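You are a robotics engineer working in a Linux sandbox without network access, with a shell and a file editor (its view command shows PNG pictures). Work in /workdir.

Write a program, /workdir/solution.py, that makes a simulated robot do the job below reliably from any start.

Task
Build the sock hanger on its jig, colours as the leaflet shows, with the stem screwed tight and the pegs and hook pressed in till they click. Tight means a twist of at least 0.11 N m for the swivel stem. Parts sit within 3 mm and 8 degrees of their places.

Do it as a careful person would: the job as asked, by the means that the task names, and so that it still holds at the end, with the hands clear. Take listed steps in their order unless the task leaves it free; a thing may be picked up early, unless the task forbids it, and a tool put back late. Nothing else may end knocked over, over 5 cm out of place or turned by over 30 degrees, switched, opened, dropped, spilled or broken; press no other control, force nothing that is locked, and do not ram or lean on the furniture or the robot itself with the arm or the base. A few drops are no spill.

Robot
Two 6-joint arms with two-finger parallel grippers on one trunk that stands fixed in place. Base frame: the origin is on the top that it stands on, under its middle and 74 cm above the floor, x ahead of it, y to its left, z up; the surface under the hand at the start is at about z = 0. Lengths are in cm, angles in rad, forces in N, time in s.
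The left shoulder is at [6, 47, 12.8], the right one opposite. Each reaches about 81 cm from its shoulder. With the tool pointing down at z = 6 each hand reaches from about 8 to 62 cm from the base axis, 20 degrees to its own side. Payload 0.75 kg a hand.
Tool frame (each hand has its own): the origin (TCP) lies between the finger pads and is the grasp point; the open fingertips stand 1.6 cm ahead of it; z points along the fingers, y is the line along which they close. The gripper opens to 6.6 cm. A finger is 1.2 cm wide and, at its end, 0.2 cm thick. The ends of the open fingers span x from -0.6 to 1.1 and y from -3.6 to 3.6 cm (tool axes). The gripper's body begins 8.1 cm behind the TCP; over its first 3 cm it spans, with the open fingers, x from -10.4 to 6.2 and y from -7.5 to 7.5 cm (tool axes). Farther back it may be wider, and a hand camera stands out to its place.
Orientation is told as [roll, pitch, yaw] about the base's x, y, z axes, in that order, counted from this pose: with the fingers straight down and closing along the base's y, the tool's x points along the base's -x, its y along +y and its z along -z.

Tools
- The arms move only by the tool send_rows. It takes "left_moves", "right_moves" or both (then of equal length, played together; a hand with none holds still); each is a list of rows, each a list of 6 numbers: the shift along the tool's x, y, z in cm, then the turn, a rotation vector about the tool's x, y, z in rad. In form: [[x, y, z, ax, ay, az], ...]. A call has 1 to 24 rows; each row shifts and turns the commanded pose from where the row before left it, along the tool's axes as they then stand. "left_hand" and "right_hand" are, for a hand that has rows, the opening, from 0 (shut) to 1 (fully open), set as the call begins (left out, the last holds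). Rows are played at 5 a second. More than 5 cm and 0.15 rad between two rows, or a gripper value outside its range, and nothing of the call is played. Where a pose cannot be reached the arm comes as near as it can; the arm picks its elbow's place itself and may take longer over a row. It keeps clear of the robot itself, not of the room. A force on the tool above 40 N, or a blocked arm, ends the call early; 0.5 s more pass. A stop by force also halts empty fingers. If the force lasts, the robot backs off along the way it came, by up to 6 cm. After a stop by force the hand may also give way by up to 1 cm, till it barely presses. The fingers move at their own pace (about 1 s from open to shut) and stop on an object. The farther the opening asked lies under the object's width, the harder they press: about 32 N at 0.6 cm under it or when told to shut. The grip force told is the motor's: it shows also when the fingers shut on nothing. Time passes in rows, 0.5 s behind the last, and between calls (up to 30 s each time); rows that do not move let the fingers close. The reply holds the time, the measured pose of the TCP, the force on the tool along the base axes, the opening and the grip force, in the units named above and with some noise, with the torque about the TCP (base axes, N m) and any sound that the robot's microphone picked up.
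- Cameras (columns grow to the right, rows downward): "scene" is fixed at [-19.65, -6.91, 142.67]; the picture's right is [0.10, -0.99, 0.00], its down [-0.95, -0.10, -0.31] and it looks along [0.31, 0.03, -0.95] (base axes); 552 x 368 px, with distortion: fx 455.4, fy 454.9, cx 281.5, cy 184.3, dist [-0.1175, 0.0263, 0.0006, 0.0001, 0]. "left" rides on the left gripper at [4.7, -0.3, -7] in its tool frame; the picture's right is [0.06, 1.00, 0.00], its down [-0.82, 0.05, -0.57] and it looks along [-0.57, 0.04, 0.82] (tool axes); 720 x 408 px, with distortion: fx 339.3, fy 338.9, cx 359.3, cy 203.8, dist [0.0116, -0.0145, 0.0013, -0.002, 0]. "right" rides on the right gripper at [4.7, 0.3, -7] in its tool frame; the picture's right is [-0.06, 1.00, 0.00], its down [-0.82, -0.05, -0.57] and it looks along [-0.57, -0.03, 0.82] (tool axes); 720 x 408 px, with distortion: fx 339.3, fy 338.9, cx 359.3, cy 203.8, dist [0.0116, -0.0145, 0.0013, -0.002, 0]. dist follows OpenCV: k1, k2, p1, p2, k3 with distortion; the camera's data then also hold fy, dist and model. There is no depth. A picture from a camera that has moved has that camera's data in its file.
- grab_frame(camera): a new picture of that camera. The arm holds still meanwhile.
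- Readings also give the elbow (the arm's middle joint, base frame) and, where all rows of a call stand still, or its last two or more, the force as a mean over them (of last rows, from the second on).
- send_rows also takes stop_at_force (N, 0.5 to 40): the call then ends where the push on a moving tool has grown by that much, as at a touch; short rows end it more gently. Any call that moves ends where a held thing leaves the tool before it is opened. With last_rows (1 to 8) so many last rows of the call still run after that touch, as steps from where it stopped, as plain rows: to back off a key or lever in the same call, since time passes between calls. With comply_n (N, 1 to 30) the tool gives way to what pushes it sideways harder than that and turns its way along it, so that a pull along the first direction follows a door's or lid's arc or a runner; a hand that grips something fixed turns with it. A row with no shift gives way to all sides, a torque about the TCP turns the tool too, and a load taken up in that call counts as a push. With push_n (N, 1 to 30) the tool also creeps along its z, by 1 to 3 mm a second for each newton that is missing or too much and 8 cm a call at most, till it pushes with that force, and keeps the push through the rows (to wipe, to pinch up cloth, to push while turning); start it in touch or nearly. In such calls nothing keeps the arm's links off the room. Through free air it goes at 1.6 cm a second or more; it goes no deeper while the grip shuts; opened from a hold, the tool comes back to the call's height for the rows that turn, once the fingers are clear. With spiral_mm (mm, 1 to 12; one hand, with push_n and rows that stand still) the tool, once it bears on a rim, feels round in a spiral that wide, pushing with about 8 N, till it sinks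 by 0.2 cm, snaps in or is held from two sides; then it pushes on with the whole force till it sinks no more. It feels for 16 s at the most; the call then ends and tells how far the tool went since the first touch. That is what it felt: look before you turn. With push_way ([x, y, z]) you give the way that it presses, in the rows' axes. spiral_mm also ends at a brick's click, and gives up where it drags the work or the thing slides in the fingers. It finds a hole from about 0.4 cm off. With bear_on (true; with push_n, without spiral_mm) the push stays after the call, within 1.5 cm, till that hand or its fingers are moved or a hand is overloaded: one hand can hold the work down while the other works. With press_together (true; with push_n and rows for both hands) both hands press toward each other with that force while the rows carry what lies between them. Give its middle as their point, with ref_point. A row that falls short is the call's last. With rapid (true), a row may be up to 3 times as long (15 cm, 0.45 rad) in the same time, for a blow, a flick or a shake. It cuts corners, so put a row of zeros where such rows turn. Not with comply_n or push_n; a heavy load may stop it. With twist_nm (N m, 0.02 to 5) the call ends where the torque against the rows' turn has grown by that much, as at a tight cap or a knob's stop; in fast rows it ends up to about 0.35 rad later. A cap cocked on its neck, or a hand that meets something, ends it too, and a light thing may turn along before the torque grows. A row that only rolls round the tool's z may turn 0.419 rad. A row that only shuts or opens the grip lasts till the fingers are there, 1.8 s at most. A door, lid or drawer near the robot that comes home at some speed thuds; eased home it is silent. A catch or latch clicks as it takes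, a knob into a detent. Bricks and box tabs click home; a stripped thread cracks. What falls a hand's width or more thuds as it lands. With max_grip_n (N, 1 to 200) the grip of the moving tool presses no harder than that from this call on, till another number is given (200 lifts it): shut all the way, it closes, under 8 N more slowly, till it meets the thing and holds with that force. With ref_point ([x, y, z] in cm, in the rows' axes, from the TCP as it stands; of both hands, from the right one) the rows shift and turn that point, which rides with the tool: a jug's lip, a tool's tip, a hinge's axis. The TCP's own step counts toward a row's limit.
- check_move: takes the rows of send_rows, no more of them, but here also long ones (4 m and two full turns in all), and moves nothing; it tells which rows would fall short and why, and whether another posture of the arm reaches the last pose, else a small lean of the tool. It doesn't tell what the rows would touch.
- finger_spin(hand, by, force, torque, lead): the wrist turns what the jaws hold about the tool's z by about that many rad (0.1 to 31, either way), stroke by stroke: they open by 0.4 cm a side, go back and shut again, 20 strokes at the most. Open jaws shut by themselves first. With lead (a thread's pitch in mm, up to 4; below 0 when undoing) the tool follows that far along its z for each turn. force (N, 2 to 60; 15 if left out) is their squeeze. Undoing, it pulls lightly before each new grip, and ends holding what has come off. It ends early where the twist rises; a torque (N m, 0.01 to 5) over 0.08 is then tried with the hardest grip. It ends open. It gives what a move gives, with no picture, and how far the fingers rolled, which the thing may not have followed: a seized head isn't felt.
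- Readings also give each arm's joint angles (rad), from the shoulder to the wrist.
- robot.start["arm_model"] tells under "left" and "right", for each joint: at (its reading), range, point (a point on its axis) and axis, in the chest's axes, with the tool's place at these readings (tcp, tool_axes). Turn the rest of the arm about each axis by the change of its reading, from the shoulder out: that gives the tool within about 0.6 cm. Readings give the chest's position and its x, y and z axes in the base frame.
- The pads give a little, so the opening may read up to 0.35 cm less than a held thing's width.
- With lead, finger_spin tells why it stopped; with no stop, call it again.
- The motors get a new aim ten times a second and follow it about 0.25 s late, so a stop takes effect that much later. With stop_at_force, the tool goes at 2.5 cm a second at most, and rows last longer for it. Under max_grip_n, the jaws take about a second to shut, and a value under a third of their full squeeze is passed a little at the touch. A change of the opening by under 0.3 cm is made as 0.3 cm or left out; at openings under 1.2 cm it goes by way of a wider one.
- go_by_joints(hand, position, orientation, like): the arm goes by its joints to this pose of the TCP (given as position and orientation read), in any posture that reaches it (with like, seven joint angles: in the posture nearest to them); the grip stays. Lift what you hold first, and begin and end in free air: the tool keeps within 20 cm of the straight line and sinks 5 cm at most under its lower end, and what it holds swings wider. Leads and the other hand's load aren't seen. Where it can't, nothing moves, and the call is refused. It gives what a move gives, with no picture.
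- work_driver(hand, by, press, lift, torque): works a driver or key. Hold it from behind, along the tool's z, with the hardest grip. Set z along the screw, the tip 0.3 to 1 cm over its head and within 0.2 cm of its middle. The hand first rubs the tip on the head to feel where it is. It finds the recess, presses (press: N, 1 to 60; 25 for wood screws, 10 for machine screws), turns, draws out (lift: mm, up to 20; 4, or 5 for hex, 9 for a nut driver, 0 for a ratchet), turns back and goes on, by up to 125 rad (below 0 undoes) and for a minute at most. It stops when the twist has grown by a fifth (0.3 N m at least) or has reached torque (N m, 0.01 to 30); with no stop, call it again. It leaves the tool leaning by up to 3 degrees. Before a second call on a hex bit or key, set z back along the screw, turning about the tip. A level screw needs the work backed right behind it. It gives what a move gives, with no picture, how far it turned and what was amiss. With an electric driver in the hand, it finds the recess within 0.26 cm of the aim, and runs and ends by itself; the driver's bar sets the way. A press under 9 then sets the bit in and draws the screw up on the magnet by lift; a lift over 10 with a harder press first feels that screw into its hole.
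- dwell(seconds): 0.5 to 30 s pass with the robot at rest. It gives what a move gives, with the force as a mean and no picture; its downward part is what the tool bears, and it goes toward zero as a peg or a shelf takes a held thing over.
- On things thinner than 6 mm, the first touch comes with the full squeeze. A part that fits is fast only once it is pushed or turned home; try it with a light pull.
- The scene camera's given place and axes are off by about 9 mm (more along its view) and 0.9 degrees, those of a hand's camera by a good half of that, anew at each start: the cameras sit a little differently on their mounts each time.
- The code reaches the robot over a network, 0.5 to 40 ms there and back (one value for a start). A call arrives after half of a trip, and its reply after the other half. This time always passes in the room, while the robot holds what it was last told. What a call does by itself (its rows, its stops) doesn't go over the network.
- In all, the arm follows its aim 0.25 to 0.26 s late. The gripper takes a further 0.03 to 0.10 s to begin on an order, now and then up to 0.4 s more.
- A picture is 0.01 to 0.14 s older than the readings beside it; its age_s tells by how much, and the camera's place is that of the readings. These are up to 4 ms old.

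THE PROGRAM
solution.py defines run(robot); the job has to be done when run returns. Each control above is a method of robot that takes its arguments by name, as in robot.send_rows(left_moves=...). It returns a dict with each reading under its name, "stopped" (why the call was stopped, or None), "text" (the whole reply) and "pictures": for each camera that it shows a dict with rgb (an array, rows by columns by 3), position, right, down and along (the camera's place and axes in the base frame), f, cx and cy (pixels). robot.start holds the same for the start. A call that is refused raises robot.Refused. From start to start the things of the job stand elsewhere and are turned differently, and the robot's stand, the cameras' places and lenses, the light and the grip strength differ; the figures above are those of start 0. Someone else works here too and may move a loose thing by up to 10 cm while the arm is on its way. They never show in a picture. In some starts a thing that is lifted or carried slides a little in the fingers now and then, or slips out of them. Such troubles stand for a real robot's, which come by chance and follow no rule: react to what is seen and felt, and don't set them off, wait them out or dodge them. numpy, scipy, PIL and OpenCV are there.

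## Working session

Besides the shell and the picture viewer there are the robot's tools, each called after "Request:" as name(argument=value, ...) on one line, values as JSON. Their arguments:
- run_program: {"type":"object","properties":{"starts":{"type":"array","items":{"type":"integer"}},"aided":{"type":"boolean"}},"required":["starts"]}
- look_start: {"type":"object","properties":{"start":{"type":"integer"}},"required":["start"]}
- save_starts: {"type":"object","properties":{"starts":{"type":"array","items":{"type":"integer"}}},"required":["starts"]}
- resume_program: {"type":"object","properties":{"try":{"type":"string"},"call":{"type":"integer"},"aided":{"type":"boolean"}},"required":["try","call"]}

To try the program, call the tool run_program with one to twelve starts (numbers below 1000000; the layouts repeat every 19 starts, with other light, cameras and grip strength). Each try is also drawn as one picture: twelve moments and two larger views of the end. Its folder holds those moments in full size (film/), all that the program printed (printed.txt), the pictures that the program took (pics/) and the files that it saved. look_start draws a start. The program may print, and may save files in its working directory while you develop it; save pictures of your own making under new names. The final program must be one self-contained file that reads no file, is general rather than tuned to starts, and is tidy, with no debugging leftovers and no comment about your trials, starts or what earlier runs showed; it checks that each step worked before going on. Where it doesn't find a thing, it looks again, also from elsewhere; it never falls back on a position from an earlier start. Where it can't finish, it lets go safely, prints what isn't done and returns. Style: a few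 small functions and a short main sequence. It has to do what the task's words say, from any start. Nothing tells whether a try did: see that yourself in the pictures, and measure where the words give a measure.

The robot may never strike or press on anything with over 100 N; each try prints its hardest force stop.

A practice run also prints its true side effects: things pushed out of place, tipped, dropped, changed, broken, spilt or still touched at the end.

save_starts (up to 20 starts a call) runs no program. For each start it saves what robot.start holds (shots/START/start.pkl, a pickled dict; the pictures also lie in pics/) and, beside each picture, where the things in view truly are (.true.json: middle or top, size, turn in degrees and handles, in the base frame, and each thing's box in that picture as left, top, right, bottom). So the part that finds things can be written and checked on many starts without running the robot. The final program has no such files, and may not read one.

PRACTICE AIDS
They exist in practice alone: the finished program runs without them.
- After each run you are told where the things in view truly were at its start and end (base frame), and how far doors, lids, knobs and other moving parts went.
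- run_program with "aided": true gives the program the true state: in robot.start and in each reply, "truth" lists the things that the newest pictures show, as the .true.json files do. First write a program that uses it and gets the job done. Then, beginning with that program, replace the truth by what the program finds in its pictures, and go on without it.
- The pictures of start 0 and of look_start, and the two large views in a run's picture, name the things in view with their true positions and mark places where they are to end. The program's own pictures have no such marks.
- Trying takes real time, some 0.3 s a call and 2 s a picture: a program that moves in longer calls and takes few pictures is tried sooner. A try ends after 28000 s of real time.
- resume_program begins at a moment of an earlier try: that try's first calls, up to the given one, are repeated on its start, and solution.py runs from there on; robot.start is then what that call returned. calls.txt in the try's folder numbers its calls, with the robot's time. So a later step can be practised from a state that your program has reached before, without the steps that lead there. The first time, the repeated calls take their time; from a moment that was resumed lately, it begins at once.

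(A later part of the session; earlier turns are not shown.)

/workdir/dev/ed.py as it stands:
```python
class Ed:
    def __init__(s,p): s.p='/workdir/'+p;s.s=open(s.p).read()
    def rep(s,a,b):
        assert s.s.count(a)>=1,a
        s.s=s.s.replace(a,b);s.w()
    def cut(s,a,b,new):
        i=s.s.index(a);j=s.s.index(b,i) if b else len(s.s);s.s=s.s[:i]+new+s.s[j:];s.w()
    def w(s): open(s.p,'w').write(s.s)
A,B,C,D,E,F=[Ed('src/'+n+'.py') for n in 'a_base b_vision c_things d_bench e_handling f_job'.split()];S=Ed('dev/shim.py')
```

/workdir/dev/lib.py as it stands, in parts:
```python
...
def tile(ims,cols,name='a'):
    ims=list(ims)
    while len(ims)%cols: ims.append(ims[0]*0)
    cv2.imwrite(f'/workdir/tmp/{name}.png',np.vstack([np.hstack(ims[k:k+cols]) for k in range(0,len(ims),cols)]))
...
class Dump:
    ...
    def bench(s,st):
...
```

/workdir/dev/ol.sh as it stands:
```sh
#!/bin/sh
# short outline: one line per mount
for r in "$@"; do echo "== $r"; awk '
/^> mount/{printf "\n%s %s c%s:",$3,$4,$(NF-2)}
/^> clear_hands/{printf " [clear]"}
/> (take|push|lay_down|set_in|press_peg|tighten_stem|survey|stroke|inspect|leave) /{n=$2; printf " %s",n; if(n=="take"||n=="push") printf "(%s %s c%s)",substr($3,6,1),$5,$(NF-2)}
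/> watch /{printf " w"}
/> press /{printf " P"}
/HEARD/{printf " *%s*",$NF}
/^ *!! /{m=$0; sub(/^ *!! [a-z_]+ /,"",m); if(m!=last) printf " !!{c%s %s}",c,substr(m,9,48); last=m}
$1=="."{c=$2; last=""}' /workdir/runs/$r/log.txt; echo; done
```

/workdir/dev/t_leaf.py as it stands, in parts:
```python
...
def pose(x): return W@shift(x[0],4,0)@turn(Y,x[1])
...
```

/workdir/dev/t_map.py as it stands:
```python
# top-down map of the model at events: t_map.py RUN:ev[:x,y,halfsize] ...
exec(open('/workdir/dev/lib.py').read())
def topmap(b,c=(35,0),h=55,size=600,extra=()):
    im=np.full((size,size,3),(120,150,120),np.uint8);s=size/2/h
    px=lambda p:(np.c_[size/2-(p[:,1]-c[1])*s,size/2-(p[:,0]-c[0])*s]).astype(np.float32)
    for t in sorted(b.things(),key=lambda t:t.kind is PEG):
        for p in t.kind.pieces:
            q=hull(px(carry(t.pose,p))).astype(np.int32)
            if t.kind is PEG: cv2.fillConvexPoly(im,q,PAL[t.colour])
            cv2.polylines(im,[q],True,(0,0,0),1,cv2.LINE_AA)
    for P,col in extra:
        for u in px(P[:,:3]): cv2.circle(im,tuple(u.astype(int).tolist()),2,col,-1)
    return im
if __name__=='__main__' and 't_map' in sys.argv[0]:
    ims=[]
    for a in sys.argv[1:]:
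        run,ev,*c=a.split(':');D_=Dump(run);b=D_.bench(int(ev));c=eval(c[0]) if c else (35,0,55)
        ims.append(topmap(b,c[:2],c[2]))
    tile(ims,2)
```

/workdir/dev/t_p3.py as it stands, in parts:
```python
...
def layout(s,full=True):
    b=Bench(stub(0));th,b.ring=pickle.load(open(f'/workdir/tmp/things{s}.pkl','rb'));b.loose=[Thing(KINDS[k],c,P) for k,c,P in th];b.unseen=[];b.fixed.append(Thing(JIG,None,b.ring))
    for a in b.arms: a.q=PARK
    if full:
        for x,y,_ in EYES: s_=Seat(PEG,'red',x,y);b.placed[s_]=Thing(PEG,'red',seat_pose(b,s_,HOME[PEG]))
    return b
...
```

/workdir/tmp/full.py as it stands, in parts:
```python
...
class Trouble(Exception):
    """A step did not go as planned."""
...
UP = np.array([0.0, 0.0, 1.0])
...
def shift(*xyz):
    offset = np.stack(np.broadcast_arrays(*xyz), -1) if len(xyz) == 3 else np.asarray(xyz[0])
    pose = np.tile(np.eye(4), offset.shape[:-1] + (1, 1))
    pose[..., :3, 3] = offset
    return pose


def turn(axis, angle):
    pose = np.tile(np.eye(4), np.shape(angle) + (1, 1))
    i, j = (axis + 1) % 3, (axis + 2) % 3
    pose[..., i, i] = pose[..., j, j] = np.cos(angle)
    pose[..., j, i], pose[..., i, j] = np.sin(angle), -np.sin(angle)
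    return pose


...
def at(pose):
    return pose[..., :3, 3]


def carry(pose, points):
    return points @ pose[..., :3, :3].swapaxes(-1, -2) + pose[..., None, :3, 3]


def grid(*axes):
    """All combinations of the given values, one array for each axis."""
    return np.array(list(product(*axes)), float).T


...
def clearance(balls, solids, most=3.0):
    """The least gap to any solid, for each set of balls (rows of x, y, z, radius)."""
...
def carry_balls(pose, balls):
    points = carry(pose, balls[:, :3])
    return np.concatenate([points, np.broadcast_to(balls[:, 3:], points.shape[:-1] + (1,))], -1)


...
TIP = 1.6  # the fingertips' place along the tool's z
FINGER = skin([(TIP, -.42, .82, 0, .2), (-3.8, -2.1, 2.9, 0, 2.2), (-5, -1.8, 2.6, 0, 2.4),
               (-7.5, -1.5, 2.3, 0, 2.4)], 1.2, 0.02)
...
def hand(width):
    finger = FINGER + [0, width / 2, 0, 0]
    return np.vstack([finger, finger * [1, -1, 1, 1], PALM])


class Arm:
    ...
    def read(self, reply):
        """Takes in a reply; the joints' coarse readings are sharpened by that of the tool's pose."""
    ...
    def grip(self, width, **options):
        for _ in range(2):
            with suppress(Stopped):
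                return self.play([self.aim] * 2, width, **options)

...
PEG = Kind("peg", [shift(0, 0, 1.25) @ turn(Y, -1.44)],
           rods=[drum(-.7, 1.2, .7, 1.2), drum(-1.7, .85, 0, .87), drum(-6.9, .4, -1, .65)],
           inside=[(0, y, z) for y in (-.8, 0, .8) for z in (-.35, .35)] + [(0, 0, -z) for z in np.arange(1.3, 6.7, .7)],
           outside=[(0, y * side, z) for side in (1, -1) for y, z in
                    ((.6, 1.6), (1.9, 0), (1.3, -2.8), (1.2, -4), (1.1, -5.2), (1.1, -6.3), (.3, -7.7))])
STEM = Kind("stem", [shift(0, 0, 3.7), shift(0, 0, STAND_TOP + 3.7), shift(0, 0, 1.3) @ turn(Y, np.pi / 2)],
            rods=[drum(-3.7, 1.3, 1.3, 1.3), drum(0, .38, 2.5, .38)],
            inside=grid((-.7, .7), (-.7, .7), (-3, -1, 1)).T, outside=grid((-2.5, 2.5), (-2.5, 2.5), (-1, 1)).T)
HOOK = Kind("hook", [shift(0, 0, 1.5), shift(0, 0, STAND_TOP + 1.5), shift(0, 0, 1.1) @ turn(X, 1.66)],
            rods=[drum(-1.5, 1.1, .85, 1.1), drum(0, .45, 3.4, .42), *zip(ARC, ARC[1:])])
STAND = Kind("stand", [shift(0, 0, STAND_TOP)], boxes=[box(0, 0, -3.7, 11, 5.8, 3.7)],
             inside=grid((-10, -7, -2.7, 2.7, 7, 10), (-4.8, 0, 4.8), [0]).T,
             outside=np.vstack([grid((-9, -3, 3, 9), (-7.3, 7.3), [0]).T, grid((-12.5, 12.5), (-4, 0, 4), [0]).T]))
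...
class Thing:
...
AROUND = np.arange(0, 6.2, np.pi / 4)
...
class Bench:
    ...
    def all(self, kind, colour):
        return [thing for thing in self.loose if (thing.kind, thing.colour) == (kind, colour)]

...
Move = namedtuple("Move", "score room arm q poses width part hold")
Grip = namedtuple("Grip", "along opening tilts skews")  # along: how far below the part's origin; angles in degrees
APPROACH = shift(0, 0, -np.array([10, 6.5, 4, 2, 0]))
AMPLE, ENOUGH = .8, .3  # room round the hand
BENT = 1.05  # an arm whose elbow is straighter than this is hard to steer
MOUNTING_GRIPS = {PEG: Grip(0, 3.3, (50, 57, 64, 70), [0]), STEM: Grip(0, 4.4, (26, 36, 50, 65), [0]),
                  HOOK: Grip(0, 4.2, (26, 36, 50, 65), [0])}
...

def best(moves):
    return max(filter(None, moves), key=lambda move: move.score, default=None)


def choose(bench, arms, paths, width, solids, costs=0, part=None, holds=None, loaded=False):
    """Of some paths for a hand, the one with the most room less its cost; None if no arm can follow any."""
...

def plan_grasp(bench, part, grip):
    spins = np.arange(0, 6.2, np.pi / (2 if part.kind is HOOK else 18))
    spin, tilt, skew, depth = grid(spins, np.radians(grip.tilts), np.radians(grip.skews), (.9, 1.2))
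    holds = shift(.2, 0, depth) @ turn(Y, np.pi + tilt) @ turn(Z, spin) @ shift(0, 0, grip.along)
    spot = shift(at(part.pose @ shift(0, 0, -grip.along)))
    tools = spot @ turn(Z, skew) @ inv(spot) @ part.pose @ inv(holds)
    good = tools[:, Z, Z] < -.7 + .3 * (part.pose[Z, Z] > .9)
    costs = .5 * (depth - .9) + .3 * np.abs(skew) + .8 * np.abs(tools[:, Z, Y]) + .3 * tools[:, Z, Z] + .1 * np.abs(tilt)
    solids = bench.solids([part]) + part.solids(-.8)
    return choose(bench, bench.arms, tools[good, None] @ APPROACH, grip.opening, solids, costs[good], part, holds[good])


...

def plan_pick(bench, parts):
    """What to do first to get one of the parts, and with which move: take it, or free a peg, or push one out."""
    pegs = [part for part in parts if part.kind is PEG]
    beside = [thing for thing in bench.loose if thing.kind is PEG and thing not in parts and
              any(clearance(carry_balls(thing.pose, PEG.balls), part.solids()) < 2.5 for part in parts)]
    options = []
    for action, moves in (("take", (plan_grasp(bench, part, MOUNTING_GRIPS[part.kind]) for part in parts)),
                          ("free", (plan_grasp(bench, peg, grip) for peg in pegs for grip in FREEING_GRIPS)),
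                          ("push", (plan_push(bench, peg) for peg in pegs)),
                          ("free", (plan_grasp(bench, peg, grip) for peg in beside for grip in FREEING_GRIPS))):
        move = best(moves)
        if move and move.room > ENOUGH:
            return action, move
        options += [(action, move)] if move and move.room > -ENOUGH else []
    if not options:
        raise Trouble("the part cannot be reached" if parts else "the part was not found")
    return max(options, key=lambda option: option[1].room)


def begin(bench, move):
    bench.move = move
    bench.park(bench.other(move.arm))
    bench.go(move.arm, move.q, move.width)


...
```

```bash
cd /workdir; grep -n "STOP" runs/035_start3/log.txt | cut -c1-200; n=$(grep -n STOP runs/035_start3/log.txt | head -1 | cut -d: -f1); sed -n "$((n-26)),$((n+8))p" runs/035_start3/log.txt | sed 's/  */ /g' | cut -c1-200; grep -A32 "TRIAL 4 3.14" runs/035_start0/log.txt | sed 's/  */ /g' | cut -c1-150 | tail -22
```

```text
427: . 256 450.7 r 5 [ 27.37 -42.21   3.54] F [-0.5, -1.4, 0.0] Tz 0.03 w 0.0 0.0 q [ 0.42  0.91 -2.  ]  STOP stopped in row 5 (right hand): the force on the tool passed its limit at 49 N (the reading
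 miss [ 0.02 -0.05 -0.05]
 . 243 426.1 r 3 [ 20.06 -30.38 3.76] F [0.4, -0.8, -3.2] Tz 0.01 w 0.0 25.5 q [-0.62 0.81 0.33] 
 miss [-0.06 -0.17 -0.19]
 . 244 428.3 r 8 [ 15.66 -30.12 12.62] F [1.3, -0.1, -2.0] Tz 0.02 w 0.0 26.3 q [-0.44 1.27 0.26] 
 miss [-0.07 -0.27 -0.13]
 . 245 431.8 r 15 [ 33.91 -43.02 34.91] F [-3.0, 0.0, -3.0] Tz -0.06 w 0.0 25.7 q [-0.01 1.71 0. ] 
 . 246 434.4 r 10 [ 21.75 -33.63 27.27] F [0.0, 0.3, 1.2] Tz -0.04 w 6.55 0.1 q [ 0.27 2.08 -0.08] 
pic 58 right call 247 [ 21.94 -36.42 34.1 ]
> check view58 call 247 ev 18
< check [4, 4, 4] cpu 0.6
TRIAL 2.6 1.57 0.3 0 Move(right room 0.80 score 0.70 w0 to [ 26.85 -38.82 2.5 ] z[-0.04 0.29 -0.96] q[-0.2 -0.36 2.31 0.33 1.32 -1.97] white peg@[ 24.82 -42.86 1.25][-0.98 -0.14 0.13])
 . 248 438.9 r 14 [ 27.91 -45.56 13.13] F [2.6, 0.0, -1.0] Tz -0.01 w 3.26 0.0 q [ 0.33 1.33 -1.97] 
pic 59 right call 249 [ 29.1 -51.34 17.53]
> check view59 call 249 ev 19
< check [4, 4, 4] cpu 0.7
 . 250 440.9 r 2 [ 27.9 -45.56 13.11] F [2.6, -0.4, 0.5] Tz 0.02 w 0.0 25.6 q [ 0.33 1.33 -1.97] 
 . 251 443.2 r 8 [ 27.37 -44.34 9.67] F [0.2, -1.1, 1.1] Tz 0.03 w 0.0 26.0 q [ 0.35 1.18 -1.96] 
 miss [-0.07 -0.17 -0.04]
 . 252 444.4 r 3 [ 27.32 -44.2 9.62] F [-1.7, -0.8, -0.6] Tz 0.02 w 0.0 25.7 q [ 0.35 1.19 -1.95] 
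 miss [-0.12 -0.03 -0.09]
 . 253 446.3 r 6 [ 27.42 -43.52 7.36] F [0.7, -0.1, 2.7] Tz 0.01 w 0.0 26.0 q [ 0.37 1.08 -1.97] 
 miss [ 0.08 -0.08 0.04]
 . 254 447.8 r 5 [ 27.27 -42.93 5.38] F [1.3, 0.0, 2.4] Tz 0.03 w 0.0 25.9 q [ 0.39 1. -1.98] 
 miss [ 0.02 -0.07 -0.03]
 . 255 449.3 r 5 [ 27.28 -42.2 3.56] F [0.0, -1.0, 3.7] Tz 0.02 w 0.0 25.7 q [ 0.42 0.91 -1.98] 
 miss [0.11 0.07 0.06]
 . 256 450.7 r 5 [ 27.37 -42.21 3.54] F [-0.5, -1.4, 0.0] Tz 0.03 w 0.0 0.0 q [ 0.42 0.91 -2. ] STOP stopped in row 5 (right hand): the force on the tool passed its limit at 49 N (the readings are fro
 miss [0.2 0.06 1.04]
> clear_hands call 256 ev 20
 . 257 go_by_joints
 . 258 455.6 r 18 [ 33.84 -43.21 34.84] F [0.3, -1.3, -2.4] Tz 0.06 w 0.0 0.0 q [ 0. 1.7 -0. ] 
 . 259 go_by_joints
TRIAL 4 0.8 0.3 0 Move(right room 0.80 score 0.72 w0 to [ 41.71 -39.36 2.2 ] z[-0.16 0.25 -0.96] q[0.02 0.08 1.85 0.29 1.4 0.98] yellow peg@[ 40.75 -35.77 1.25][0.83 0.55 0.13])
 . 260 460.1 r 13 [ 39.55 -40.8 12.4 ] F [0.5, -0.2, 0.7] Tz 0.06 w 3.29 0.2 q [0.29 1.39 0.98] 
pic 60 right call 261 [ 37.96 -39.01 19.37]
 miss [-0.03 0.02 0.05]
 . 125 222.8 r 5 [ 14.05 -13.82 5.21] F [0.8, 0.3, 1.8] Tz -0.03 w 0.0 24.7 q [-0.19 0.59 0.42] 
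 miss [-0.06 -0. -0.02]
 . 126 224.4 r 5 [ 14.36 -13.28 3.31] F [0.2, -0.7, 0.8] Tz 0.02 w 0.0 25.1 q [-0.21 0.53 0.43] 
 miss [-0.03 0.02 -0. ]
 . 127 225.9 r 5 [ 14.51 -13. 3.12] F [-3.0, -7.4, 21.5] Tz -0.1 w 0.0 25.0 q [-0.21 0.5 0.44] 
 miss [0.11 0.3 0.81]
 . 128 227.7 r 6 [ 14.51 -13.05 3.11] F [-7.2, -3.4, 17.7] Tz -0.06 w 0.0 24.5 q [-0.2 0.48 0.4 ] 
 miss [-0.75 0.75 0.79]
 . 129 230.0 r 9 [ 14.72 -13.12 3.08] F [-9.1, 1.4, 13.8] Tz -0.06 w 0.0 24.9 q [-0.16 0.46 0.34] 
 miss [-1.42 1.17 0.77]
 . 130 232.8 r 11 [ 17.02 -14.88 2.27] F [-0.8, 1.1, 1.5] Tz 0.0 w 0.0 25.3 q [-0.16 0.47 0.3 ] 
 miss [ 0.01 -0.1 -0.05]
 . 131 234.3 r 5 [ 17.87 -15.22 2.33] F [-0.3, 3.0, -2.0] Tz -0.03 w 0.0 25.1 q [-0.14 0.47 0.25] 
 miss [-0. 0.05 0.01]
 . 132 235.4 r 3 [ 17.78 -15.25 4.27] F [0.5, -0.2, -1.1] Tz -0.05 w 0.0 25.2 q [-0.12 0.55 0.23] 
 miss [-0.09 -0.03 -0.06]
 . 133 237.6 r 8 [ 16.5 -17.87 13.69] F [0.1, -0.1, -1.6] Tz -0.03 w 0.0 24.4 q [-0.09 0.9 0.2 ] 
 miss [ 0.13 -0.09 -0.14]
 . 134 240.6 r 12 [ 33.08 -42.65 34.46] F [-0.8, 1.4, -3.1] Tz -0.07 w 0.0 25.5 q [-0.01 1.7 0.01] 
 . 135 243.3 r 11 [ 14.84 -21.44 27.38] F [1.0, -0.2, 2.0] Tz 0.0 w 6.58 0.0 q [0.39 1.9 0.32] 
pic 46 right call 136 [ 15.28 -23.9 35.57]
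```

```bash
cd /workdir; export OMP_NUM_THREADS=1; time python dev/t_st.py 034_start19 034_start20 034_start22 034_start26 034_start27 034_start28 034_start30 2>&1 | tail -32
```

```text
034_start19 182 [0.17 1.95 0.04 1.54 0.82 1.54 0.03]
034_start19 202 [0.33 1.95 0.08 2.67 0.98 2.68 0.03]
034_start19 204 [0.11 1.95 0.14 2.68 2.23 2.68 0.03]
034_start28 62 [0.33 0.09 1.84 1.92 2.3  1.92 0.03]
034_start30 79 [0.28 1.84 0.03 1.37 1.37 1.37 0.04]
034_start30 81 [0.33 1.84 0.07 1.33 0.35 1.33 0.04]
034_start30 84 [0.61 1.84 0.04 1.39 3.08 1.39 0.04]
82
seen e0 e1 drift pert after t
[[0.11 0.03 0.04 0.03 0.52 0.04 0.03]
 [0.28 0.1  0.09 0.12 1.27 0.13 0.03]
 [0.43 0.13 0.14 0.21 1.84 0.22 0.04]
 [0.61 0.33 0.2  0.81 2.77 1.22 0.04]
 [0.7  1.9  0.3  1.75 3.32 2.35 0.04]
 [0.72 1.95 1.84 2.68 4.02 3.54 0.04]]
real	0m11.199s
user	0m11.304s
sys	0m0.677s
```

View /workdir/tmp/a.png

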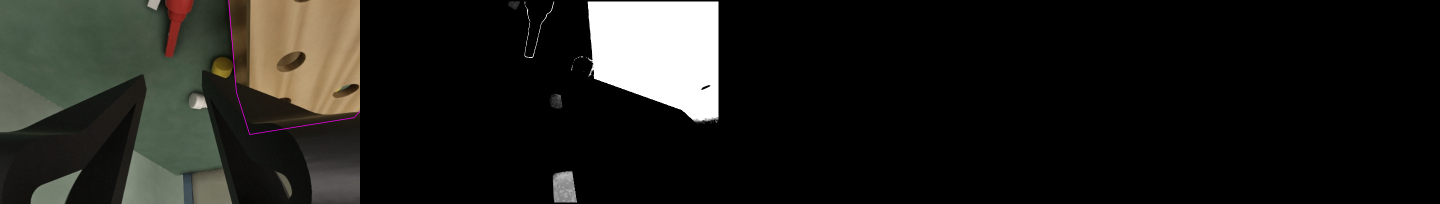

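```bash
cd /workdir; export OMP_NUM_THREADS=1; cp -r src tmp/src_034b; cat > /tmp/e.py <<'E'
exec(open('/workdir/dev/ed.py').read())
E.cut('Grip = namedtuple', 'APPROACH =', '''Grip = namedtuple("Grip", "alongs opening tilts")  # alongs: how far below the part's origin; tilts in degrees
Stroke = namedtuple("Stroke", "place trailing angle")  # places along a peg; the way, counted from that between them
''')
E.cut('MOUNTING_GRIPS =', '\n\ndef best', '''MOUNTING_GRIPS = {PEG: Grip([0], 3.3, (50, 57, 64, 70)), STEM: Grip([0], 4.4, (26, 36, 50, 65)),
                  HOOK: Grip([0], 4.2, (26, 36, 50, 65))}
ANY_TILT = (-112, -97, -82, -67, -52, 52, 67, 82, 97, 112)
FREEING_GRIPS = [Grip([0], 3.2, ANY_TILT), Grip((2.4, 3.6, 4.8), 2.2, ANY_TILT)]
STROKES = [*(Stroke(0, 6.9, angle) for angle in (0, -.4, .4, -.9, .9, -1.5, 1.5, -2, 2)),
           Stroke(5.3, 0, -1.5), Stroke(5.3, 0, 1.5), Stroke(6.4, 0, 0)]
LONGEST_PUSH = 4.6  # after which the peg is looked at again
''')
E.cut('def plan_grasp', 'def plan_pick', '''def plan_grasp(bench, part, grip, but=()):
    spins = np.arange(0, 6.2, np.pi / (2 if part.kind is HOOK else 18))
    along, spin, tilt, depth = grid(grip.alongs, spins, np.radians(grip.tilts), (.9, 1.2))
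    holds = shift(.2, 0, depth) @ turn(Y, np.pi + tilt) @ turn(Z, spin) @ shift(0, 0, along)
    tools = part.pose @ inv(holds)
    good = tools[:, Z, Z] < -.7 + .3 * (part.pose[Z, Z] > .9)
    costs = .5 * (depth - .9) + .8 * np.abs(tools[:, Z, Y]) + .3 * tools[:, Z, Z] + .1 * np.abs(tilt)
    solids = bench.solids([part, *but]) + part.solids(-.8)
    return choose(bench, bench.arms, tools[good, None] @ APPROACH, grip.opening, solids, costs[good], part, holds[good])


def pushed(peg, stroke, distances):
    """The frames of a stroke so far along its way, and the peg's poses there as its other end trails."""
    spot, lever = at(peg.pose @ shift(0, 0, -stroke.place)), stroke.trailing - stroke.place
    heading = np.arctan2(-lever * peg.pose[Y, Z], -lever * peg.pose[X, Z]) + stroke.angle
    frames = shift(*spot[:2], 0) @ turn(Z, heading) @ shift(distances, 0, 0)
    swing = stroke.angle - 2 * np.arctan(np.tan(stroke.angle / 2) * np.exp(distances / abs(lever)))
    return frames, frames @ turn(Z, swing) @ inv(frames[0]) @ peg.pose


def outcomes(bench, peg):
    """The strokes that take a peg past all but other pegs, each with what it gains; the most useful first."""
    pegs, found = [thing for thing in bench.loose if thing.kind is PEG], []
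    for stroke, length in product(STROKES, (2.5, 4.5, 9, 13)):
        frames, poses = pushed(peg, stroke, np.linspace(0, length, 9))
        balls = carry_balls(shift(.4 * UP) @ poses, PEG.balls)
        rooms = clearance(balls, bench.solids(pegs), 4)
        if rooms.min() > min(rooms[0], 0) - .25 and (length < 5 or abs(stroke.angle) < 1):
            grasp = plan_grasp(bench, Thing(PEG, None, poses[-1]), FREEING_GRIPS[1], [peg])
            gain = max(grasp.room if grasp else -1, -1) + .15 * rooms[-1] - .04 * length - .2 * (stroke.place > 6)
            found.append((gain + .5 * clearance(balls, bench.solids([peg]), 0).min(), stroke, frames))
    return sorted(found, key=lambda outcome: -outcome[0])


def plan_push(bench, peg):
    """A stroke of the shut fingertips that slides a peg to where it can be gripped."""
    behind, facing, lean, roll = grid((1.1, 1.6, 2.1, 2.6), AROUND, (.05, .25, .45, .65), np.arange(12) * np.pi / 6)
    tools = shift(-behind, 0, .45) @ turn(Z, facing) @ turn(Y, np.pi - lean) @ turn(Z, roll - facing)
    tools, moves = tools @ shift(-.2, 0, -TIP), []
    for gain, stroke, frames in outcomes(bench, peg):
        if moves and best(moves).score > gain + AMPLE:
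            break
        gap = clearance(carry_balls(frames[0] @ tools, hand(0)[:2 * len(FINGER)]), peg.solids())
        good = (gap > .2) & (gap < .75)
        ends = (frames[1::2] @ shift(behind[good, None] - .4, 0, 0)) @ tools[good, None]
        paths = np.concatenate([frames[0] @ tools[good, None] @ APPROACH, ends], 1)
        costs = .2 * lean + .1 * np.abs(np.cos(roll)) + np.maximum(.4 - gap, 0) - gain
        move = choose(bench, bench.arms, paths, 0, bench.solids([peg]), costs[good], peg, [stroke] * len(paths))
        moves += [move] if move and move.room > -ENOUGH else []
    return best(moves)


''')
E
python /tmp/e.py; cat > dev/t_p5.py <<'E'
# closed-loop model test of the push planner on the hard pegs
exec(open('/workdir/dev/t_p3.py').read().split("if 't_p3'")[0])
for s in map(int,sys.argv[1:]):
    b=layout(s);pegs=[t for t in b.loose if t.kind is PEG];rest=[t for t in b.loose if t.kind is not PEG]
    for p in pegs:
        b.loose=rest+[p];r=lambda gs:max([m.room for m in (plan_grasp(b,p,g) for g in gs) if m],default=-9)
        f=r([MOUNTING_GRIPS[PEG],*FREEING_GRIPS])
        if f>.3: continue
        t0=time.time();m=plan_push(b,p)
        if m is None: print(s,at(p.pose)[:2].round(),'%.2f'%f,'NONE','%.1fs'%(time.time()-t0));continue
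        L=norm(at(m.poses[-1]-m.poses[4]))
        print(s,at(p.pose)[:2].round(),'%.2f'%f,'room %.2f score %.2f'%(m.room,m.score),tuple(m.hold),'len %.1f'%L,'z',m.poses[0][:3,2],'%.1fs'%(time.time()-t0),flush=True)
E
python dev/t_p5.py 0 1 2 3 4 > tmp/o1.txt 2>&1 & python dev/t_p5.py 5 6 7 8 9 10 11 > tmp/o2.txt 2>&1; wait; cat tmp/o1.txt tmp/o2.txt
```

```text
0 [ 42. -29.] -0.67 room 0.64 score 1.32 (0, 6.9, -0.4) len 9.6 z [-0.39  0.2  -0.9 ] 6.3s
0 [ 29. -18.] -0.08 room -0.07 score 0.41 (0, 6.9, -0.9) len 5.6 z [ 0.24 -0.05 -0.97] 7.0s
1 [ 34. -42.] -0.18 room 0.74 score 1.08 (0, 6.9, 0) len 9.6 z [-0.35  0.26 -0.9 ] 4.5s
1 [11. 18.] -0.69 room 0.80 score 1.37 (0, 6.9, 0.4) len 13.1 z [ 0.42  0.12 -0.9 ] 4.2s
1 [34. 11.] -0.10 room 0.80 score 1.63 (0, 6.9, 0.9) len 13.6 z [-0.04 -0.02 -1.  ] 2.3s
1 [19. 14.] -0.18 room 0.05 score 0.08 (6.4, 0, 0) len 12.6 z [ 0.25  0.35 -0.9 ] 8.9s
2 [54. -1.] 0.18 room 0.72 score 1.55 (5.3, 0, -1.5) len 5.6 z [-0.03  0.43 -0.9 ] 2.9s
3 [48. 29.] 0.15 room -0.05 score 0.60 (5.3, 0, 1.5) len 3.4 z [-0.13 -0.42 -0.9 ] 6.5s
3 [38. 24.] -0.34 room -0.28 score 0.17 (0, 6.9, 0) len 13.1 z [-0.    0.05 -1.  ] 7.4s
4 [ 43. -13.] -0.08 room 0.51 score 0.29 (0, 6.9, -0.4) len 13.1 z [-0.01 -0.05 -1.  ] 5.4s
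4 [28. 31.] -0.70 room 0.80 score 1.09 (6.4, 0, 0) len 12.6 z [ 0.41  0.14 -0.9 ] 4.7s
4 [37. 23.] -0.26 room 0.39 score 0.83 (0, 6.9, 0.4) len 3.9 z [-0.41  0.14 -0.9 ] 9.1s
5 [30. 34.] 0.15 room 0.80 score 1.56 (0, 6.9, -0.4) len 9.6 z [-0.21 -0.13 -0.97] 3.9s
6 [ 37. -14.] -0.41 room 0.80 score 0.03 (0, 6.9, -0.4) len 4.4 z [ 0.05  0.02 -1.  ] 6.8s
7 [26. 17.] 0.26 room 0.80 score 1.67 (0, 6.9, 0.4) len 9.6 z [-0.    0.05 -1.  ] 5.9s
7 [17. 24.] -0.33 room 0.80 score 1.34 (5.3, 0, -1.5) len 5.1 z [ 0.42  0.12 -0.9 ] 6.6s
7 [47.  1.] 0.19 room 0.64 score 1.47 (5.3, 0, 1.5) len 3.4 z [ 0.21 -0.38 -0.9 ] 7.3s
8 [22. 27.] -0.14 room 0.80 score 1.35 (0, 6.9, 0) len 13.1 z [ 0.18  0.17 -0.97] 5.9s
8 [24. 39.] -0.59 room 0.70 score 0.99 (0, 6.9, 0.4) len 10.1 z [ 0.09 -0.23 -0.97] 5.3s
8 [54. -6.] -0.72 room 0.22 score -1.57 (0, 6.9, -1.5) len 3.4 z [ 0.16  0.19 -0.97] 4.3s
9 [ 37. -43.] -0.60 room -0.05 score 0.62 (5.3, 0, 1.5) len 3.9 z [ 0.12  0.22 -0.97] 6.8s
11 [18. 38.] -0.40 room 0.29 score 0.62 (0, 6.9, 0) len 3.4 z [ 0.33  0.51 -0.8 ] 5.5s
11 [ 33. -14.] 0.06 room 0.39 score 0.92 (5.3, 0, -1.5) len 3.4 z [-0.2   0.15 -0.97] 6.1s
```

```bash
cd /workdir; export OMP_NUM_THREADS=1; cat > /tmp/e.py <<'E'
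exec(open('/workdir/dev/ed.py').read())
E.cut('def outcomes', 'def plan_pick', '''def useful_strokes(bench, peg):
    """The strokes that take a peg past all but other pegs, with what each gains; the most useful first."""
    pegs, found = [thing for thing in bench.loose if thing.kind is PEG], []
    for stroke, length in product(STROKES, (2.5, LONGEST_PUSH, 9, 13)):
        poses = pushed(peg, stroke, np.linspace(0, length, 9))[1]
        balls = carry_balls(shift(.4 * UP) @ poses, PEG.balls)
        rooms = clearance(balls, bench.solids(pegs), 4)
        if rooms.min() > min(rooms[0], 0) - .25 and (length <= LONGEST_PUSH or abs(stroke.angle) < 1):
            grasp = plan_grasp(bench, Thing(PEG, None, poses[-1]), FREEING_GRIPS[1], [peg])
            gain = .6 * max(grasp.room if grasp else -1, -1) + .08 * rooms[-1] - .02 * length - .1 * (stroke.place > 6)
            gain += .3 * clearance(balls, bench.solids([peg]), 0).min()
            found.append((gain, stroke, min(length, LONGEST_PUSH)))
    return sorted(found, reverse=True)


def plan_push(bench, peg):
    """A stroke of the shut fingertips that slides a peg toward where it can be gripped."""
    behind, facing, lean, roll = grid((1.1, 1.6, 2.1, 2.6), AROUND, (.05, .25, .45, .65), np.arange(12) * np.pi / 6)
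    tools = shift(-behind, 0, .45) @ turn(Z, facing) @ turn(Y, np.pi - lean) @ turn(Z, roll - facing)
    tools, moves = tools @ shift(-.2, 0, -TIP), []
    for gain, stroke, length in useful_strokes(bench, peg):
        if moves and best(moves).score > gain + AMPLE:
            break
        frames, poses = pushed(peg, stroke, np.linspace(0, length, 4))
        gap = clearance(carry_balls(frames[0] @ tools, hand(0)[:2 * len(FINGER)]), peg.solids())
        good = (gap > .2) & (gap < .75)
        ends = frames[1:] @ (shift(gap, 0, 0) @ tools)[good, None]
        paths = np.concatenate([frames[0] @ tools[good, None] @ APPROACH, ends], 1)
        costs = (.2 * lean + .1 * np.abs(np.cos(roll)) + np.maximum(.4 - gap, 0) - gain)[good]
        move = choose(bench, bench.arms, paths, 0, bench.solids([peg]), costs, peg, inv(ends[:, -1]) @ poses[-1])
        moves += [move] if move and move.room > -ENOUGH else []
    return best(moves)


''')
E.rep("LONGEST_PUSH = 4.6","LONGEST_PUSH = 4.5")
E
python /tmp/e.py; cat > dev/t_p5.py <<'E'
# closed-loop model test of the push planner on the hard pegs
exec(open('/workdir/dev/t_p3.py').read().split("if 't_p3'")[0])
def flip(p):
    m=shift(at(p.pose@shift(0,0,-3.1)));p.pose=m@turn(Z,np.pi)@inv(m)@p.pose
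def layout2(s):
    b=layout(s)
    for p in b.loose:
        if p.kind is PEG and s==8 and norm(at(p.pose)[:2]-[54,-6])<1: flip(p)
        if p.kind is PEG and s==11 and norm(at(p.pose)[:2]-[18,38])<1 and 0: flip(p)
    return b
if 't_p5' in sys.argv[0]:
  for s in map(int,sys.argv[1:]):
    b=layout2(s);pegs=[t for t in b.loose if t.kind is PEG];rest=[t for t in b.loose if t.kind is not PEG]
    for p in pegs:
        b.loose=rest+[p];r=lambda gs:max([m.room for m in (plan_grasp(b,p,g) for g in gs) if m],default=-9)
        out='%d %s'%(s,at(p.pose)[:2].round());t0=time.time()
        for k in range(6):
            f=r([MOUNTING_GRIPS[PEG],*FREEING_GRIPS]);out+=' g%.2f'%f
            if f>.3: break
            m=plan_push(b,p)
            if m is None: out+=' NONE';break
            p.pose=m.poses[-1]@m.hold;out+=' | push %.2f %s'%(m.room,at(m.poses[-1]-m.poses[4])[:2].round(1))
        if k or f<=.3: print(out,'%.1fs'%(time.time()-t0),flush=True)
E
python dev/t_p5.py 0 1 2 3 4 > tmp/o1.txt 2>&1 & python dev/t_p5.py 5 6 7 8 9 10 11 > tmp/o2.txt 2>&1; wait; cat tmp/o1.txt tmp/o2.txt
```

```text
0 [ 42. -29.] g-0.67 | push 0.80 [0.4 5. ] g-0.02 | push 0.80 [2.3 4.4] g0.80 15.6s
0 [ 29. -18.] g-0.08 | push 0.43 [ 3.1 -0.6] g0.16 | push 0.01 [ 2.5 -1.3] g0.75 13.4s
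1 [ 34. -42.] g-0.18 | push 0.74 [-5.1 -0.7] g-0.70 | push 0.78 [-5.1 -0.7] g0.80 9.5s
1 [11. 18.] g-0.69 | push 0.80 [-1.4  4.9] g-0.19 | push 0.80 [0.3 4.9] g0.29 | push 0.80 [-0.5  5.2] g0.80 14.1s
1 [34. 11.] g-0.10 | push 0.80 [4.5 2.5] g0.80 2.9s
1 [19. 14.] g-0.18 | push 0.72 [3.1 0.5] g-0.25 | push 0.72 [3.  0.5] g-0.68 | push 0.39 [3.1 0.5] g-0.69 | push -0.07 [1.5 2.7] g-0.67 NONE 61.4s
2 [54. -1.] g0.18 | push 0.72 [ 3.6 -3.2] g0.80 3.6s
3 [48. 29.] g0.15 | push 0.75 [-1.1 -4.8] g-0.41 | push 0.80 [2.5 1.2] g0.80 11.1s
3 [38. 24.] g-0.34 | push 0.02 [5.2 0.2] g-0.60 | push -0.27 [4.9 0.2] g-0.02 | push 0.66 [-2.8 -3.8] g0.75 28.4s
4 [ 43. -13.] g-0.08 | push 0.51 [-4.9  0.6] g-0.22 | push 0.28 [-4.6  1.4] g0.80 15.0s
4 [28. 31.] g-0.70 | push 0.80 [-1.6  4.7] g-0.27 | push 0.80 [-2.8 -4.4] g0.80 8.8s
4 [37. 23.] g-0.26 | push 0.39 [-2.8 -1.4] g0.68 10.5s
5 [30. 34.] g0.15 | push 0.80 [-4.7  1.2] g0.80 6.5s
6 [ 37. -14.] g-0.41 | push 0.80 [-3.  -1.1] g-0.55 | push 0.29 [-5.2 -0.1] g0.20 | push 0.07 [-2.6  1.4] g0.80 25.2s
7 [26. 17.] g0.26 | push 0.80 [-4.9 -0.4] g0.78 6.5s
7 [17. 24.] g-0.33 | push 0.80 [-4.6 -1.3] g0.80 7.0s
7 [47.  1.] g0.19 | push 0.80 [-3.1  0.4] g0.80 8.3s
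8 [22. 27.] g-0.14 | push 0.80 [0.1 5.1] g-0.30 | push 0.80 [0.1 5.1] g0.80 10.9s
8 [24. 39.] g-0.59 | push 0.80 [-5.   0.1] g0.65 5.4s
9 [ 37. -43.] g-0.60 | push 0.18 [-1.4 -2.5] g0.80 7.5s
11 [18. 38.] g-0.40 | push 0.53 [1.6 2.4] g0.75 6.2s
11 [ 33. -14.] g0.06 | push 0.61 [-2.6  2. ] g0.77 6.4s
```

```bash
cd /workdir; export OMP_NUM_THREADS=1; sh dev/ol.sh 034_start20 | cut -c1-330; cat > /tmp/t.py <<'E'
exec(open('/workdir/dev/t_p5.py').read().split("if 't_p5'")[0])
b=layout2(1);pegs=[t for t in b.loose if t.kind is PEG];rest=[t for t in b.loose if t.kind is not PEG]
p=min(pegs,key=lambda p:norm(at(p.pose)[:2]-[19,14]));b.loose=rest+[p]
for g,s,l in useful_strokes(b,p): print('%.2f'%g,s,l)
m=plan_grasp(b,p,FREEING_GRIPS[1]);print(m.room,m.poses[-1],at(m.hold))
ims=[topmap(b,(22,16),16,500,[(carry_balls(m.poses[-1],hand(m.width)[:2*len(FINGER)]),(255,0,0))])]
D_=Dump('034_start27');b=D_.bench(D_.d['state']);ims.append(topmap(b,(50,-8),16,500))
for p in b.all(PEG,'yellow'):
    print(at(p.pose),p.pose[:3,2],[ '%.2f'%m.room if m else None for m in (plan_grasp(b,p,g) for g in FREEING_GRIPS)])
    m=plan_push(b,p);print(m and (m.room,m.score,at(m.poses[-1]-m.poses[4])))
D_=Dump('034_start30');b=D_.bench(D_.d['state']);ims.append(topmap(b,(20,36),16,500))
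for p in b.all(PEG,'red'):
    print(at(p.pose),p.pose[:3,2],[ '%.2f'%m.room if m else None for m in (plan_grasp(b,p,g) for g in FREEING_GRIPS)])
    m=plan_push(b,p);print(m and (m.room,m.score,at(m.poses[-1]-m.poses[4])))
tile(ims,3)
E
python /tmp/t.py
```

```text
== 034_start20
 survey
red peg(4.2,4.2) c98: take(l 0.80 c102) set_in w w leave press_peg P *snap*
red peg(-4.2,4.2) c133: take(l 0.80 c137) set_in w w leave press_peg P *snap*
red peg(-4.2,-4.2) c170: take(r 0.76 c174) lay_down take(r 0.80 c192) set_in w w leave press_peg P *snap*
red peg(4.2,-4.2) c223: take(r 0.80 c226) lay_down take(r 0.80 c243) set_in w w leave press_peg P *snap*
white peg(11.5,0.0) c276: take(r 0.80 c280) set_in w w leave press_peg P *snap*
white peg(0.0,11.5) c314: take(r 0.80 c318) set_in w w leave press_peg P *snap*
white peg(-11.5,0.0) c354: push(l 0.80 c357) take(l 0.74 c377) lay_down take(l 0.80 c397) set_in w w leave press_peg P *snap*
white peg(-0.0,-11.5) c430: push(l 0.80 c437) push(r 0.57 c453) push(r 0.18 c473) !!{c488 'the part was not found')} [clear]
white peg(-0.0,-11.5) c490: inspect survey push(l -0.15 c544) take(l 0.70 c571) set_in w w leave press_peg P *snap*
yellow peg(8.1,8.1) c613: take(r 0.80 c616) set_in w w leave press_peg P *snap*
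yellow peg(-8.1,8.1) c651: take(l 0.80 c655) set_in w w leave press_peg P *snap*
yellow peg(-8.1,-8.1) c684: push(l 0.80 c687) push(l 0.80 c703) take(l 0.79 c718) lay_down take(l 0.80 c735) set_in w w leave press_peg P *snap*
yellow peg(8.1,-8.1) c768: push(r 0.73 c771) push(r 0.56 c785) take(r 0.60 c800) lay_down take(r 0.80 c816) set_in w w leave press_peg P *snap*
black stem(0.0,0.0) c850: take(l 0.80 c855) set_in w w leave tighten_stem stroke stroke stroke stroke inspect
blue hook(0.0,0.0) c934: take(r 0.80 c937) set_in w w leave P *snap* leave [clear]
0.53 Stroke(place=0, trailing=6.9, angle=-2) 4.5
0.49 Stroke(place=0, trailing=6.9, angle=-1.5) 4.5
0.46 Stroke(place=5.3, trailing=0, angle=1.5) 4.5
0.42 Stroke(place=0, trailing=6.9, angle=-0.9) 4.5
0.28 Stroke(place=6.4, trailing=0, angle=0) 4.5
0.27 Stroke(place=0, trailing=6.9, angle=-0.9) 4.5
0.17 Stroke(place=6.4, trailing=0, angle=0) 4.5
0.11 Stroke(place=0, trailing=6.9, angle=-2) 2.5
0.10 Stroke(place=0, trailing=6.9, angle=-1.5) 2.5
-0.06 Stroke(place=0, trailing=6.9, angle=-0.4) 4.5
-0.37 Stroke(place=5.3, trailing=0, angle=1.5) 2.5
-0.37 Stroke(place=0, trailing=6.9, angle=-0.9) 2.5
-0.39 Stroke(place=0, trailing=6.9, angle=0) 2.5
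-0.39 Stroke(place=0, trailing=6.9, angle=-0.4) 2.5
-0.41 Stroke(place=0, trailing=6.9, angle=-0.4) 4.5
-0.44 Stroke(place=0, trailing=6.9, angle=-0.4) 4.5
-0.46 Stroke(place=5.3, trailing=0, angle=-1.5) 2.5
-0.46 Stroke(place=0, trailing=6.9, angle=0.4) 2.5
-0.46 Stroke(place=0, trailing=6.9, angle=1.5) 2.5
-0.46 Stroke(place=0, trailing=6.9, angle=0.9) 2.5
-0.46 Stroke(place=0, trailing=6.9, angle=2) 2.5
-0.47 Stroke(place=0, trailing=6.9, angle=0) 4.5
-0.47 Stroke(place=6.4, trailing=0, angle=0) 2.5
-0.50 Stroke(place=5.3, trailing=0, angle=-1.5) 4.5
-0.50 Stroke(place=0, trailing=6.9, angle=0.4) 4.5
-0.50 Stroke(place=0, trailing=6.9, angle=0.9) 4.5
-0.50 Stroke(place=0, trailing=6.9, angle=2) 4.5
-0.50 Stroke(place=0, trailing=6.9, angle=1.5) 4.5
-0.55 Stroke(place=6.4, trailing=0, angle=0) 4.5
-0.58 Stroke(place=0, trailing=6.9, angle=0.9) 4.5
-0.59 Stroke(place=0, trailing=6.9, angle=0) 4.5
-0.64 Stroke(place=0, trailing=6.9, angle=0.4) 4.5
-0.67 Stroke(place=0, trailing=6.9, angle=0.9) 4.5
-0.68 Stroke(place=0, trailing=6.9, angle=0.4) 4.5
-0.6044386651171687 [[-0.99 -0.16  0.01 21.2 ]
 [-0.16  0.99  0.   14.27]
 [-0.01  0.   -1.    1.84]
 [ 0.    0.    0.    1.  ]] [2.58 0.   0.57]
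[ 53.66 -11.89   1.25] [-0.13 -0.98  0.13] ['-0.82', '-0.71']
(np.float64(0.3818743139364767), np.float64(-0.7947578164401858), array([-2.74,  0.16,  0.  ]))
[15.41 38.45  1.25] [-0.8  -0.58  0.13] ['-0.88', '-0.58']
(np.float64(0.7079413271270112), np.float64(0.7608616751021708), array([-4.01, -2.92,  0.  ]))
```

View /workdir/tmp/a.png

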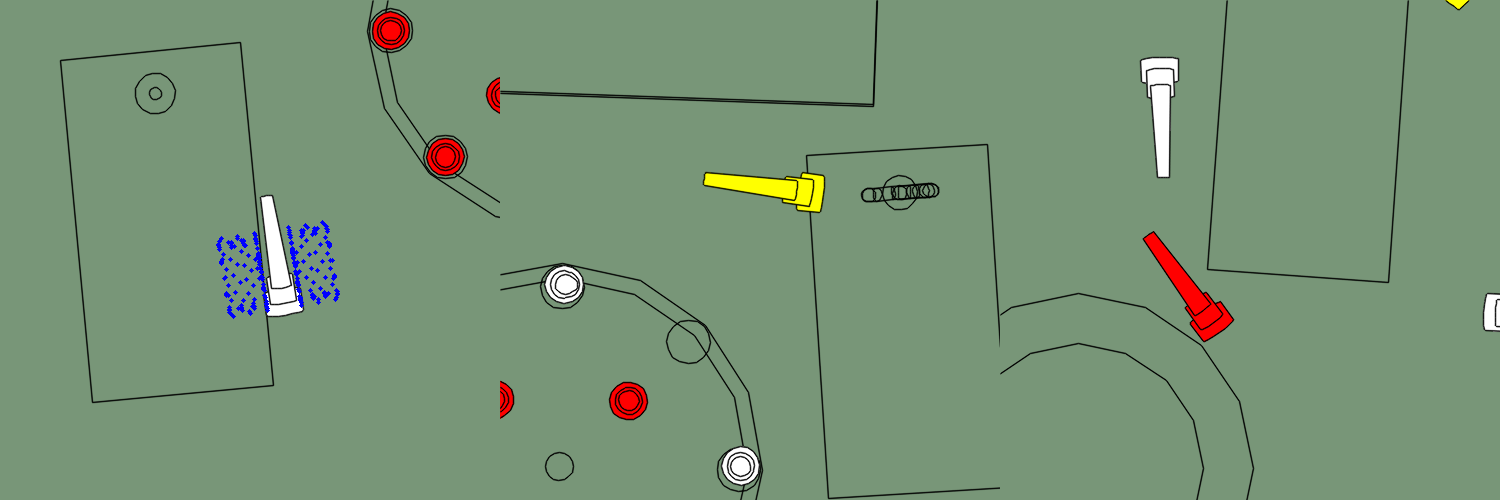

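```bash
cd /workdir; export OMP_NUM_THREADS=1; cat > /tmp/e.py <<'E'
exec(open('/workdir/dev/ed.py').read())
E.rep('''            gain = .6 * max(grasp.room if grasp else -1, -1) + .08 * rooms[-1] - .02 * length - .1 * (stroke.place > 6)
            gain += .3 * clearance(balls, bench.solids([peg]), 0).min()
''','''            gain = max(grasp.room if grasp else -1, -1) - AMPLE + .1 * rooms[-1] - .02 * length
            gain += .3 * clearance(balls, bench.solids([peg]), 0).min() - .1 * (stroke.place > 6)
''')
E.rep('''        good = (gap > .2) & (gap < .75)
''','''        overhang = -tools[:, X, Z] * abs(np.sin(stroke.angle))  # a round head would jam under it
        good = (gap > .2) & (gap < .75) & (overhang < (.5 if stroke.place else .2))
''')
E.cut('def plan_pick','def begin','''def worth(move):
    """A move's room, or less if it is awkward, gains little or has failed before."""
    return min(move.room, move.score + .4)


def plan_pick(bench, parts):
    """What to do first to get one of the parts, and with which move: take it, or free a peg, or push one out."""
    pegs = [part for part in parts if part.kind is PEG]
    beside = [thing for thing in bench.loose if thing.kind is PEG and thing not in parts and
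              any(clearance(carry_balls(thing.pose, PEG.balls), part.solids()) < 2.5 for part in parts)]
    options = []
    for action, moves in (("take", (plan_grasp(bench, part, MOUNTING_GRIPS[part.kind]) for part in parts)),
                          ("free", (plan_grasp(bench, peg, grip) for peg in pegs for grip in FREEING_GRIPS)),
                          ("free", (plan_grasp(bench, peg, grip) for peg in beside for grip in FREEING_GRIPS)),
                          ("push", (plan_push(bench, peg) for peg in pegs)),
                          ("push", (plan_push(bench, peg) for peg in beside))):
        move = best(moves)
        if move and worth(move) > ENOUGH:
            return action, move
        options += [(action, move)] if move and move.room > -ENOUGH else []
    if not options:
        raise Trouble("the part cannot be reached" if parts else "the part was not found")
    return max(options, key=lambda option: worth(option[1]))


''')
E
python /tmp/e.py; cat > dev/t_p6.py <<'E'
# closed-loop model test of plan_pick on random placements: t_p6.py seed count
exec(open('/workdir/dev/t_p5.py').read().split("if 't_p5'")[0])
def sample(rng):
    s=int(rng.integers(12));b=layout2(s);b.loose=[t for t in b.loose if t.kind is not PEG];b.placed=dict(list(b.placed.items())[:rng.integers(12)])
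    while True:
        st=b.all(STAND,'wood')[rng.integers(2)];c=carry(st.pose,np.array([[rng.uniform(-18,18),rng.uniform(-14,14),0]]))[0]
        P=shift(c[0],c[1],0)@turn(Z,rng.uniform(0,6.28))@shift(-3.1,0,0)@PEG.rests[0];p=Thing(PEG,'red',P);mid=at(P@shift(0,0,-3.1))
        l=carry(inv(st.pose),mid[None])[0]
        if 10<mid[0]<55 and abs(mid[1])<44 and (abs(l[0])>11 or abs(l[1])>5.8) and clearance(carry_balls(shift(0,0,.3)@P,PEG.balls),b.solids())>-.1 and min(norm(mid[:2]-[6,47]),norm(mid[:2]-[6,-47]))>14: break
    b.loose.append(p);return s,b,p
def loop(b,p,rng,n=7):
    out=''
    for k in range(n):
        try: a,m=plan_pick(b,[p])
        except Trouble: return out+' NONE',k,False
        out+=' | %s %.2f/%.2f'%(a,m.room,worth(m))
        if a!='push': return out,k,True
        out+=str(at(m.poses[-1]-m.poses[4])[:2].round(1));P=m.poses[-1]@m.hold
        for _ in range(20):
            Q=shift(*rng.normal(0,.3,2),0)@shift(at(P))@turn(Z,rng.normal(0,.12))@shift(-at(P))@P
            if clearance(carry_balls(shift(0,0,.3)@Q,PEG.balls),b.solids([p]))>-.1: P=Q;break
        p.pose=P
    return out+' LOOP',n,False
if 't_p6' in sys.argv[0]:
  R=[]
  for seed in range(int(sys.argv[1]),int(sys.argv[2])):
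    rng=np.random.default_rng(seed);s,b,p=sample(rng);x=at(p.pose)[:2].round();t0=time.time();out,k,ok=loop(b,p,rng);R.append((k,ok))
    if k>2 or not ok or ' -0.' in out.replace('[ -','[-') and any(w.startswith('-0.') and '/' in w for w in out.split()): print(seed,s,x,out,'%.0fs'%(time.time()-t0),flush=True)
  print('pushes',np.bincount([k for k,_ in R]),'failed',sum(not ok for _,ok in R),'of',len(R))
E
python dev/t_p6.py 0 110 > tmp/o1.txt 2>&1 & python dev/t_p6.py 110 220 > tmp/o2.txt 2>&1; wait; cat tmp/o1.txt tmp/o2.txt
```

```text
4 8 [ 39. -10.]  NONE 10s
5 8 [33. 24.]  | push 0.13/-1.29[ 3.2 -0.2] | push -0.16/-1.48[3. 0.] NONE 25s
15 11 [43. -8.]  | push 0.80/0.38[2.9 1.4] | push 0.80/0.41[-2.7 -1.6] | push 0.42/-0.01[-2.8 -1.4] | push 0.47/0.18[-2.6 -1.1] | free 0.36/0.36 23s
29 11 [ 32. -18.]  | push 0.10/-1.33[-2.2 -2.3] NONE 16s
61 5 [29. 19.]  | push 0.23/-1.16[2.4 2.1] | push 0.11/-1.42[ 3.2 -0.1] | push -0.09/-1.63[ 3.2 -0.3] | push -0.09/-1.63[ 2.9 -0.5] NONE 35s
65 2 [ 37. -14.]  | push -0.09/-0.09[4.5 2.7] | free 0.79/0.79 3s
76 6 [ 23. -34.]  | push -0.21/-0.21[ 4.8 -2.1] | take 0.78/0.78 4s
82 8 [35. 37.]  | push 0.80/-0.60[ 2.8 -0.8] | push 0.12/-1.50[ 2.9 -0.5] NONE 29s
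107 1 [26. 28.]  | push -0.09/-0.09[-5.   0.3] | push -0.11/-0.54[-4.9  1.3] | push 0.80/0.80[-5.   0.8] | take 0.50/0.50 15s
pushes [91 13  3  1  2] failed 5 of 110
122 10 [29. 19.]  | push -0.11/-1.37[2.5 1.5] | push -0.08/-1.47[-2.4  1.9] NONE 18s
159 10 [27. 19.]  NONE 9s
162 6 [26. 14.]  | push -0.20/-0.20[-4.9 -0.1] | take 0.74/0.74 3s
164 6 [ 33. -18.]  NONE 4s
179 11 [ 45. -15.]  | push 0.38/-1.01[-2.2  2.1] | push -0.19/-0.19[ 3.4 -3.5] | push 0.20/0.10[-3.8  3.4] | push 0.00/0.00[ 3.7 -3.2] | push 0.72/0.15[2.  2.1] | free -0.02/-0.02 27s
181 8 [ 50. -12.]  | push -0.28/-1.72[ 2.8 -0.8] NONE 12s
193 7 [ 24. -16.]  | push 0.64/-0.35[ 1.5 -2.9] | push -0.13/-1.35[ 1.9 -2.2] NONE 14s
pushes [97  7  5  0  0  1] failed 5 of 110
```

```bash
cd /workdir; export OMP_NUM_THREADS=1; cat > dev/t_p7.py <<'E'
exec(open('/workdir/dev/t_p6.py').read().split("if 't_p6'")[0])
ims=[]
for seed in map(int,sys.argv[1:]):
    s,b,p=sample(np.random.default_rng(seed));im=topmap(b,at(p.pose)[:2],17,340);cv2.putText(im,'%d %s'%(seed,at(p.pose)[:2].round()),(5,20),0,.6,(0,0,0),2);ims.append(im)
tile(ims,4)
E
python dev/t_p7.py 4 5 29 61 82 122 159 164 181 193 179 107
```

```text
(no output)
```

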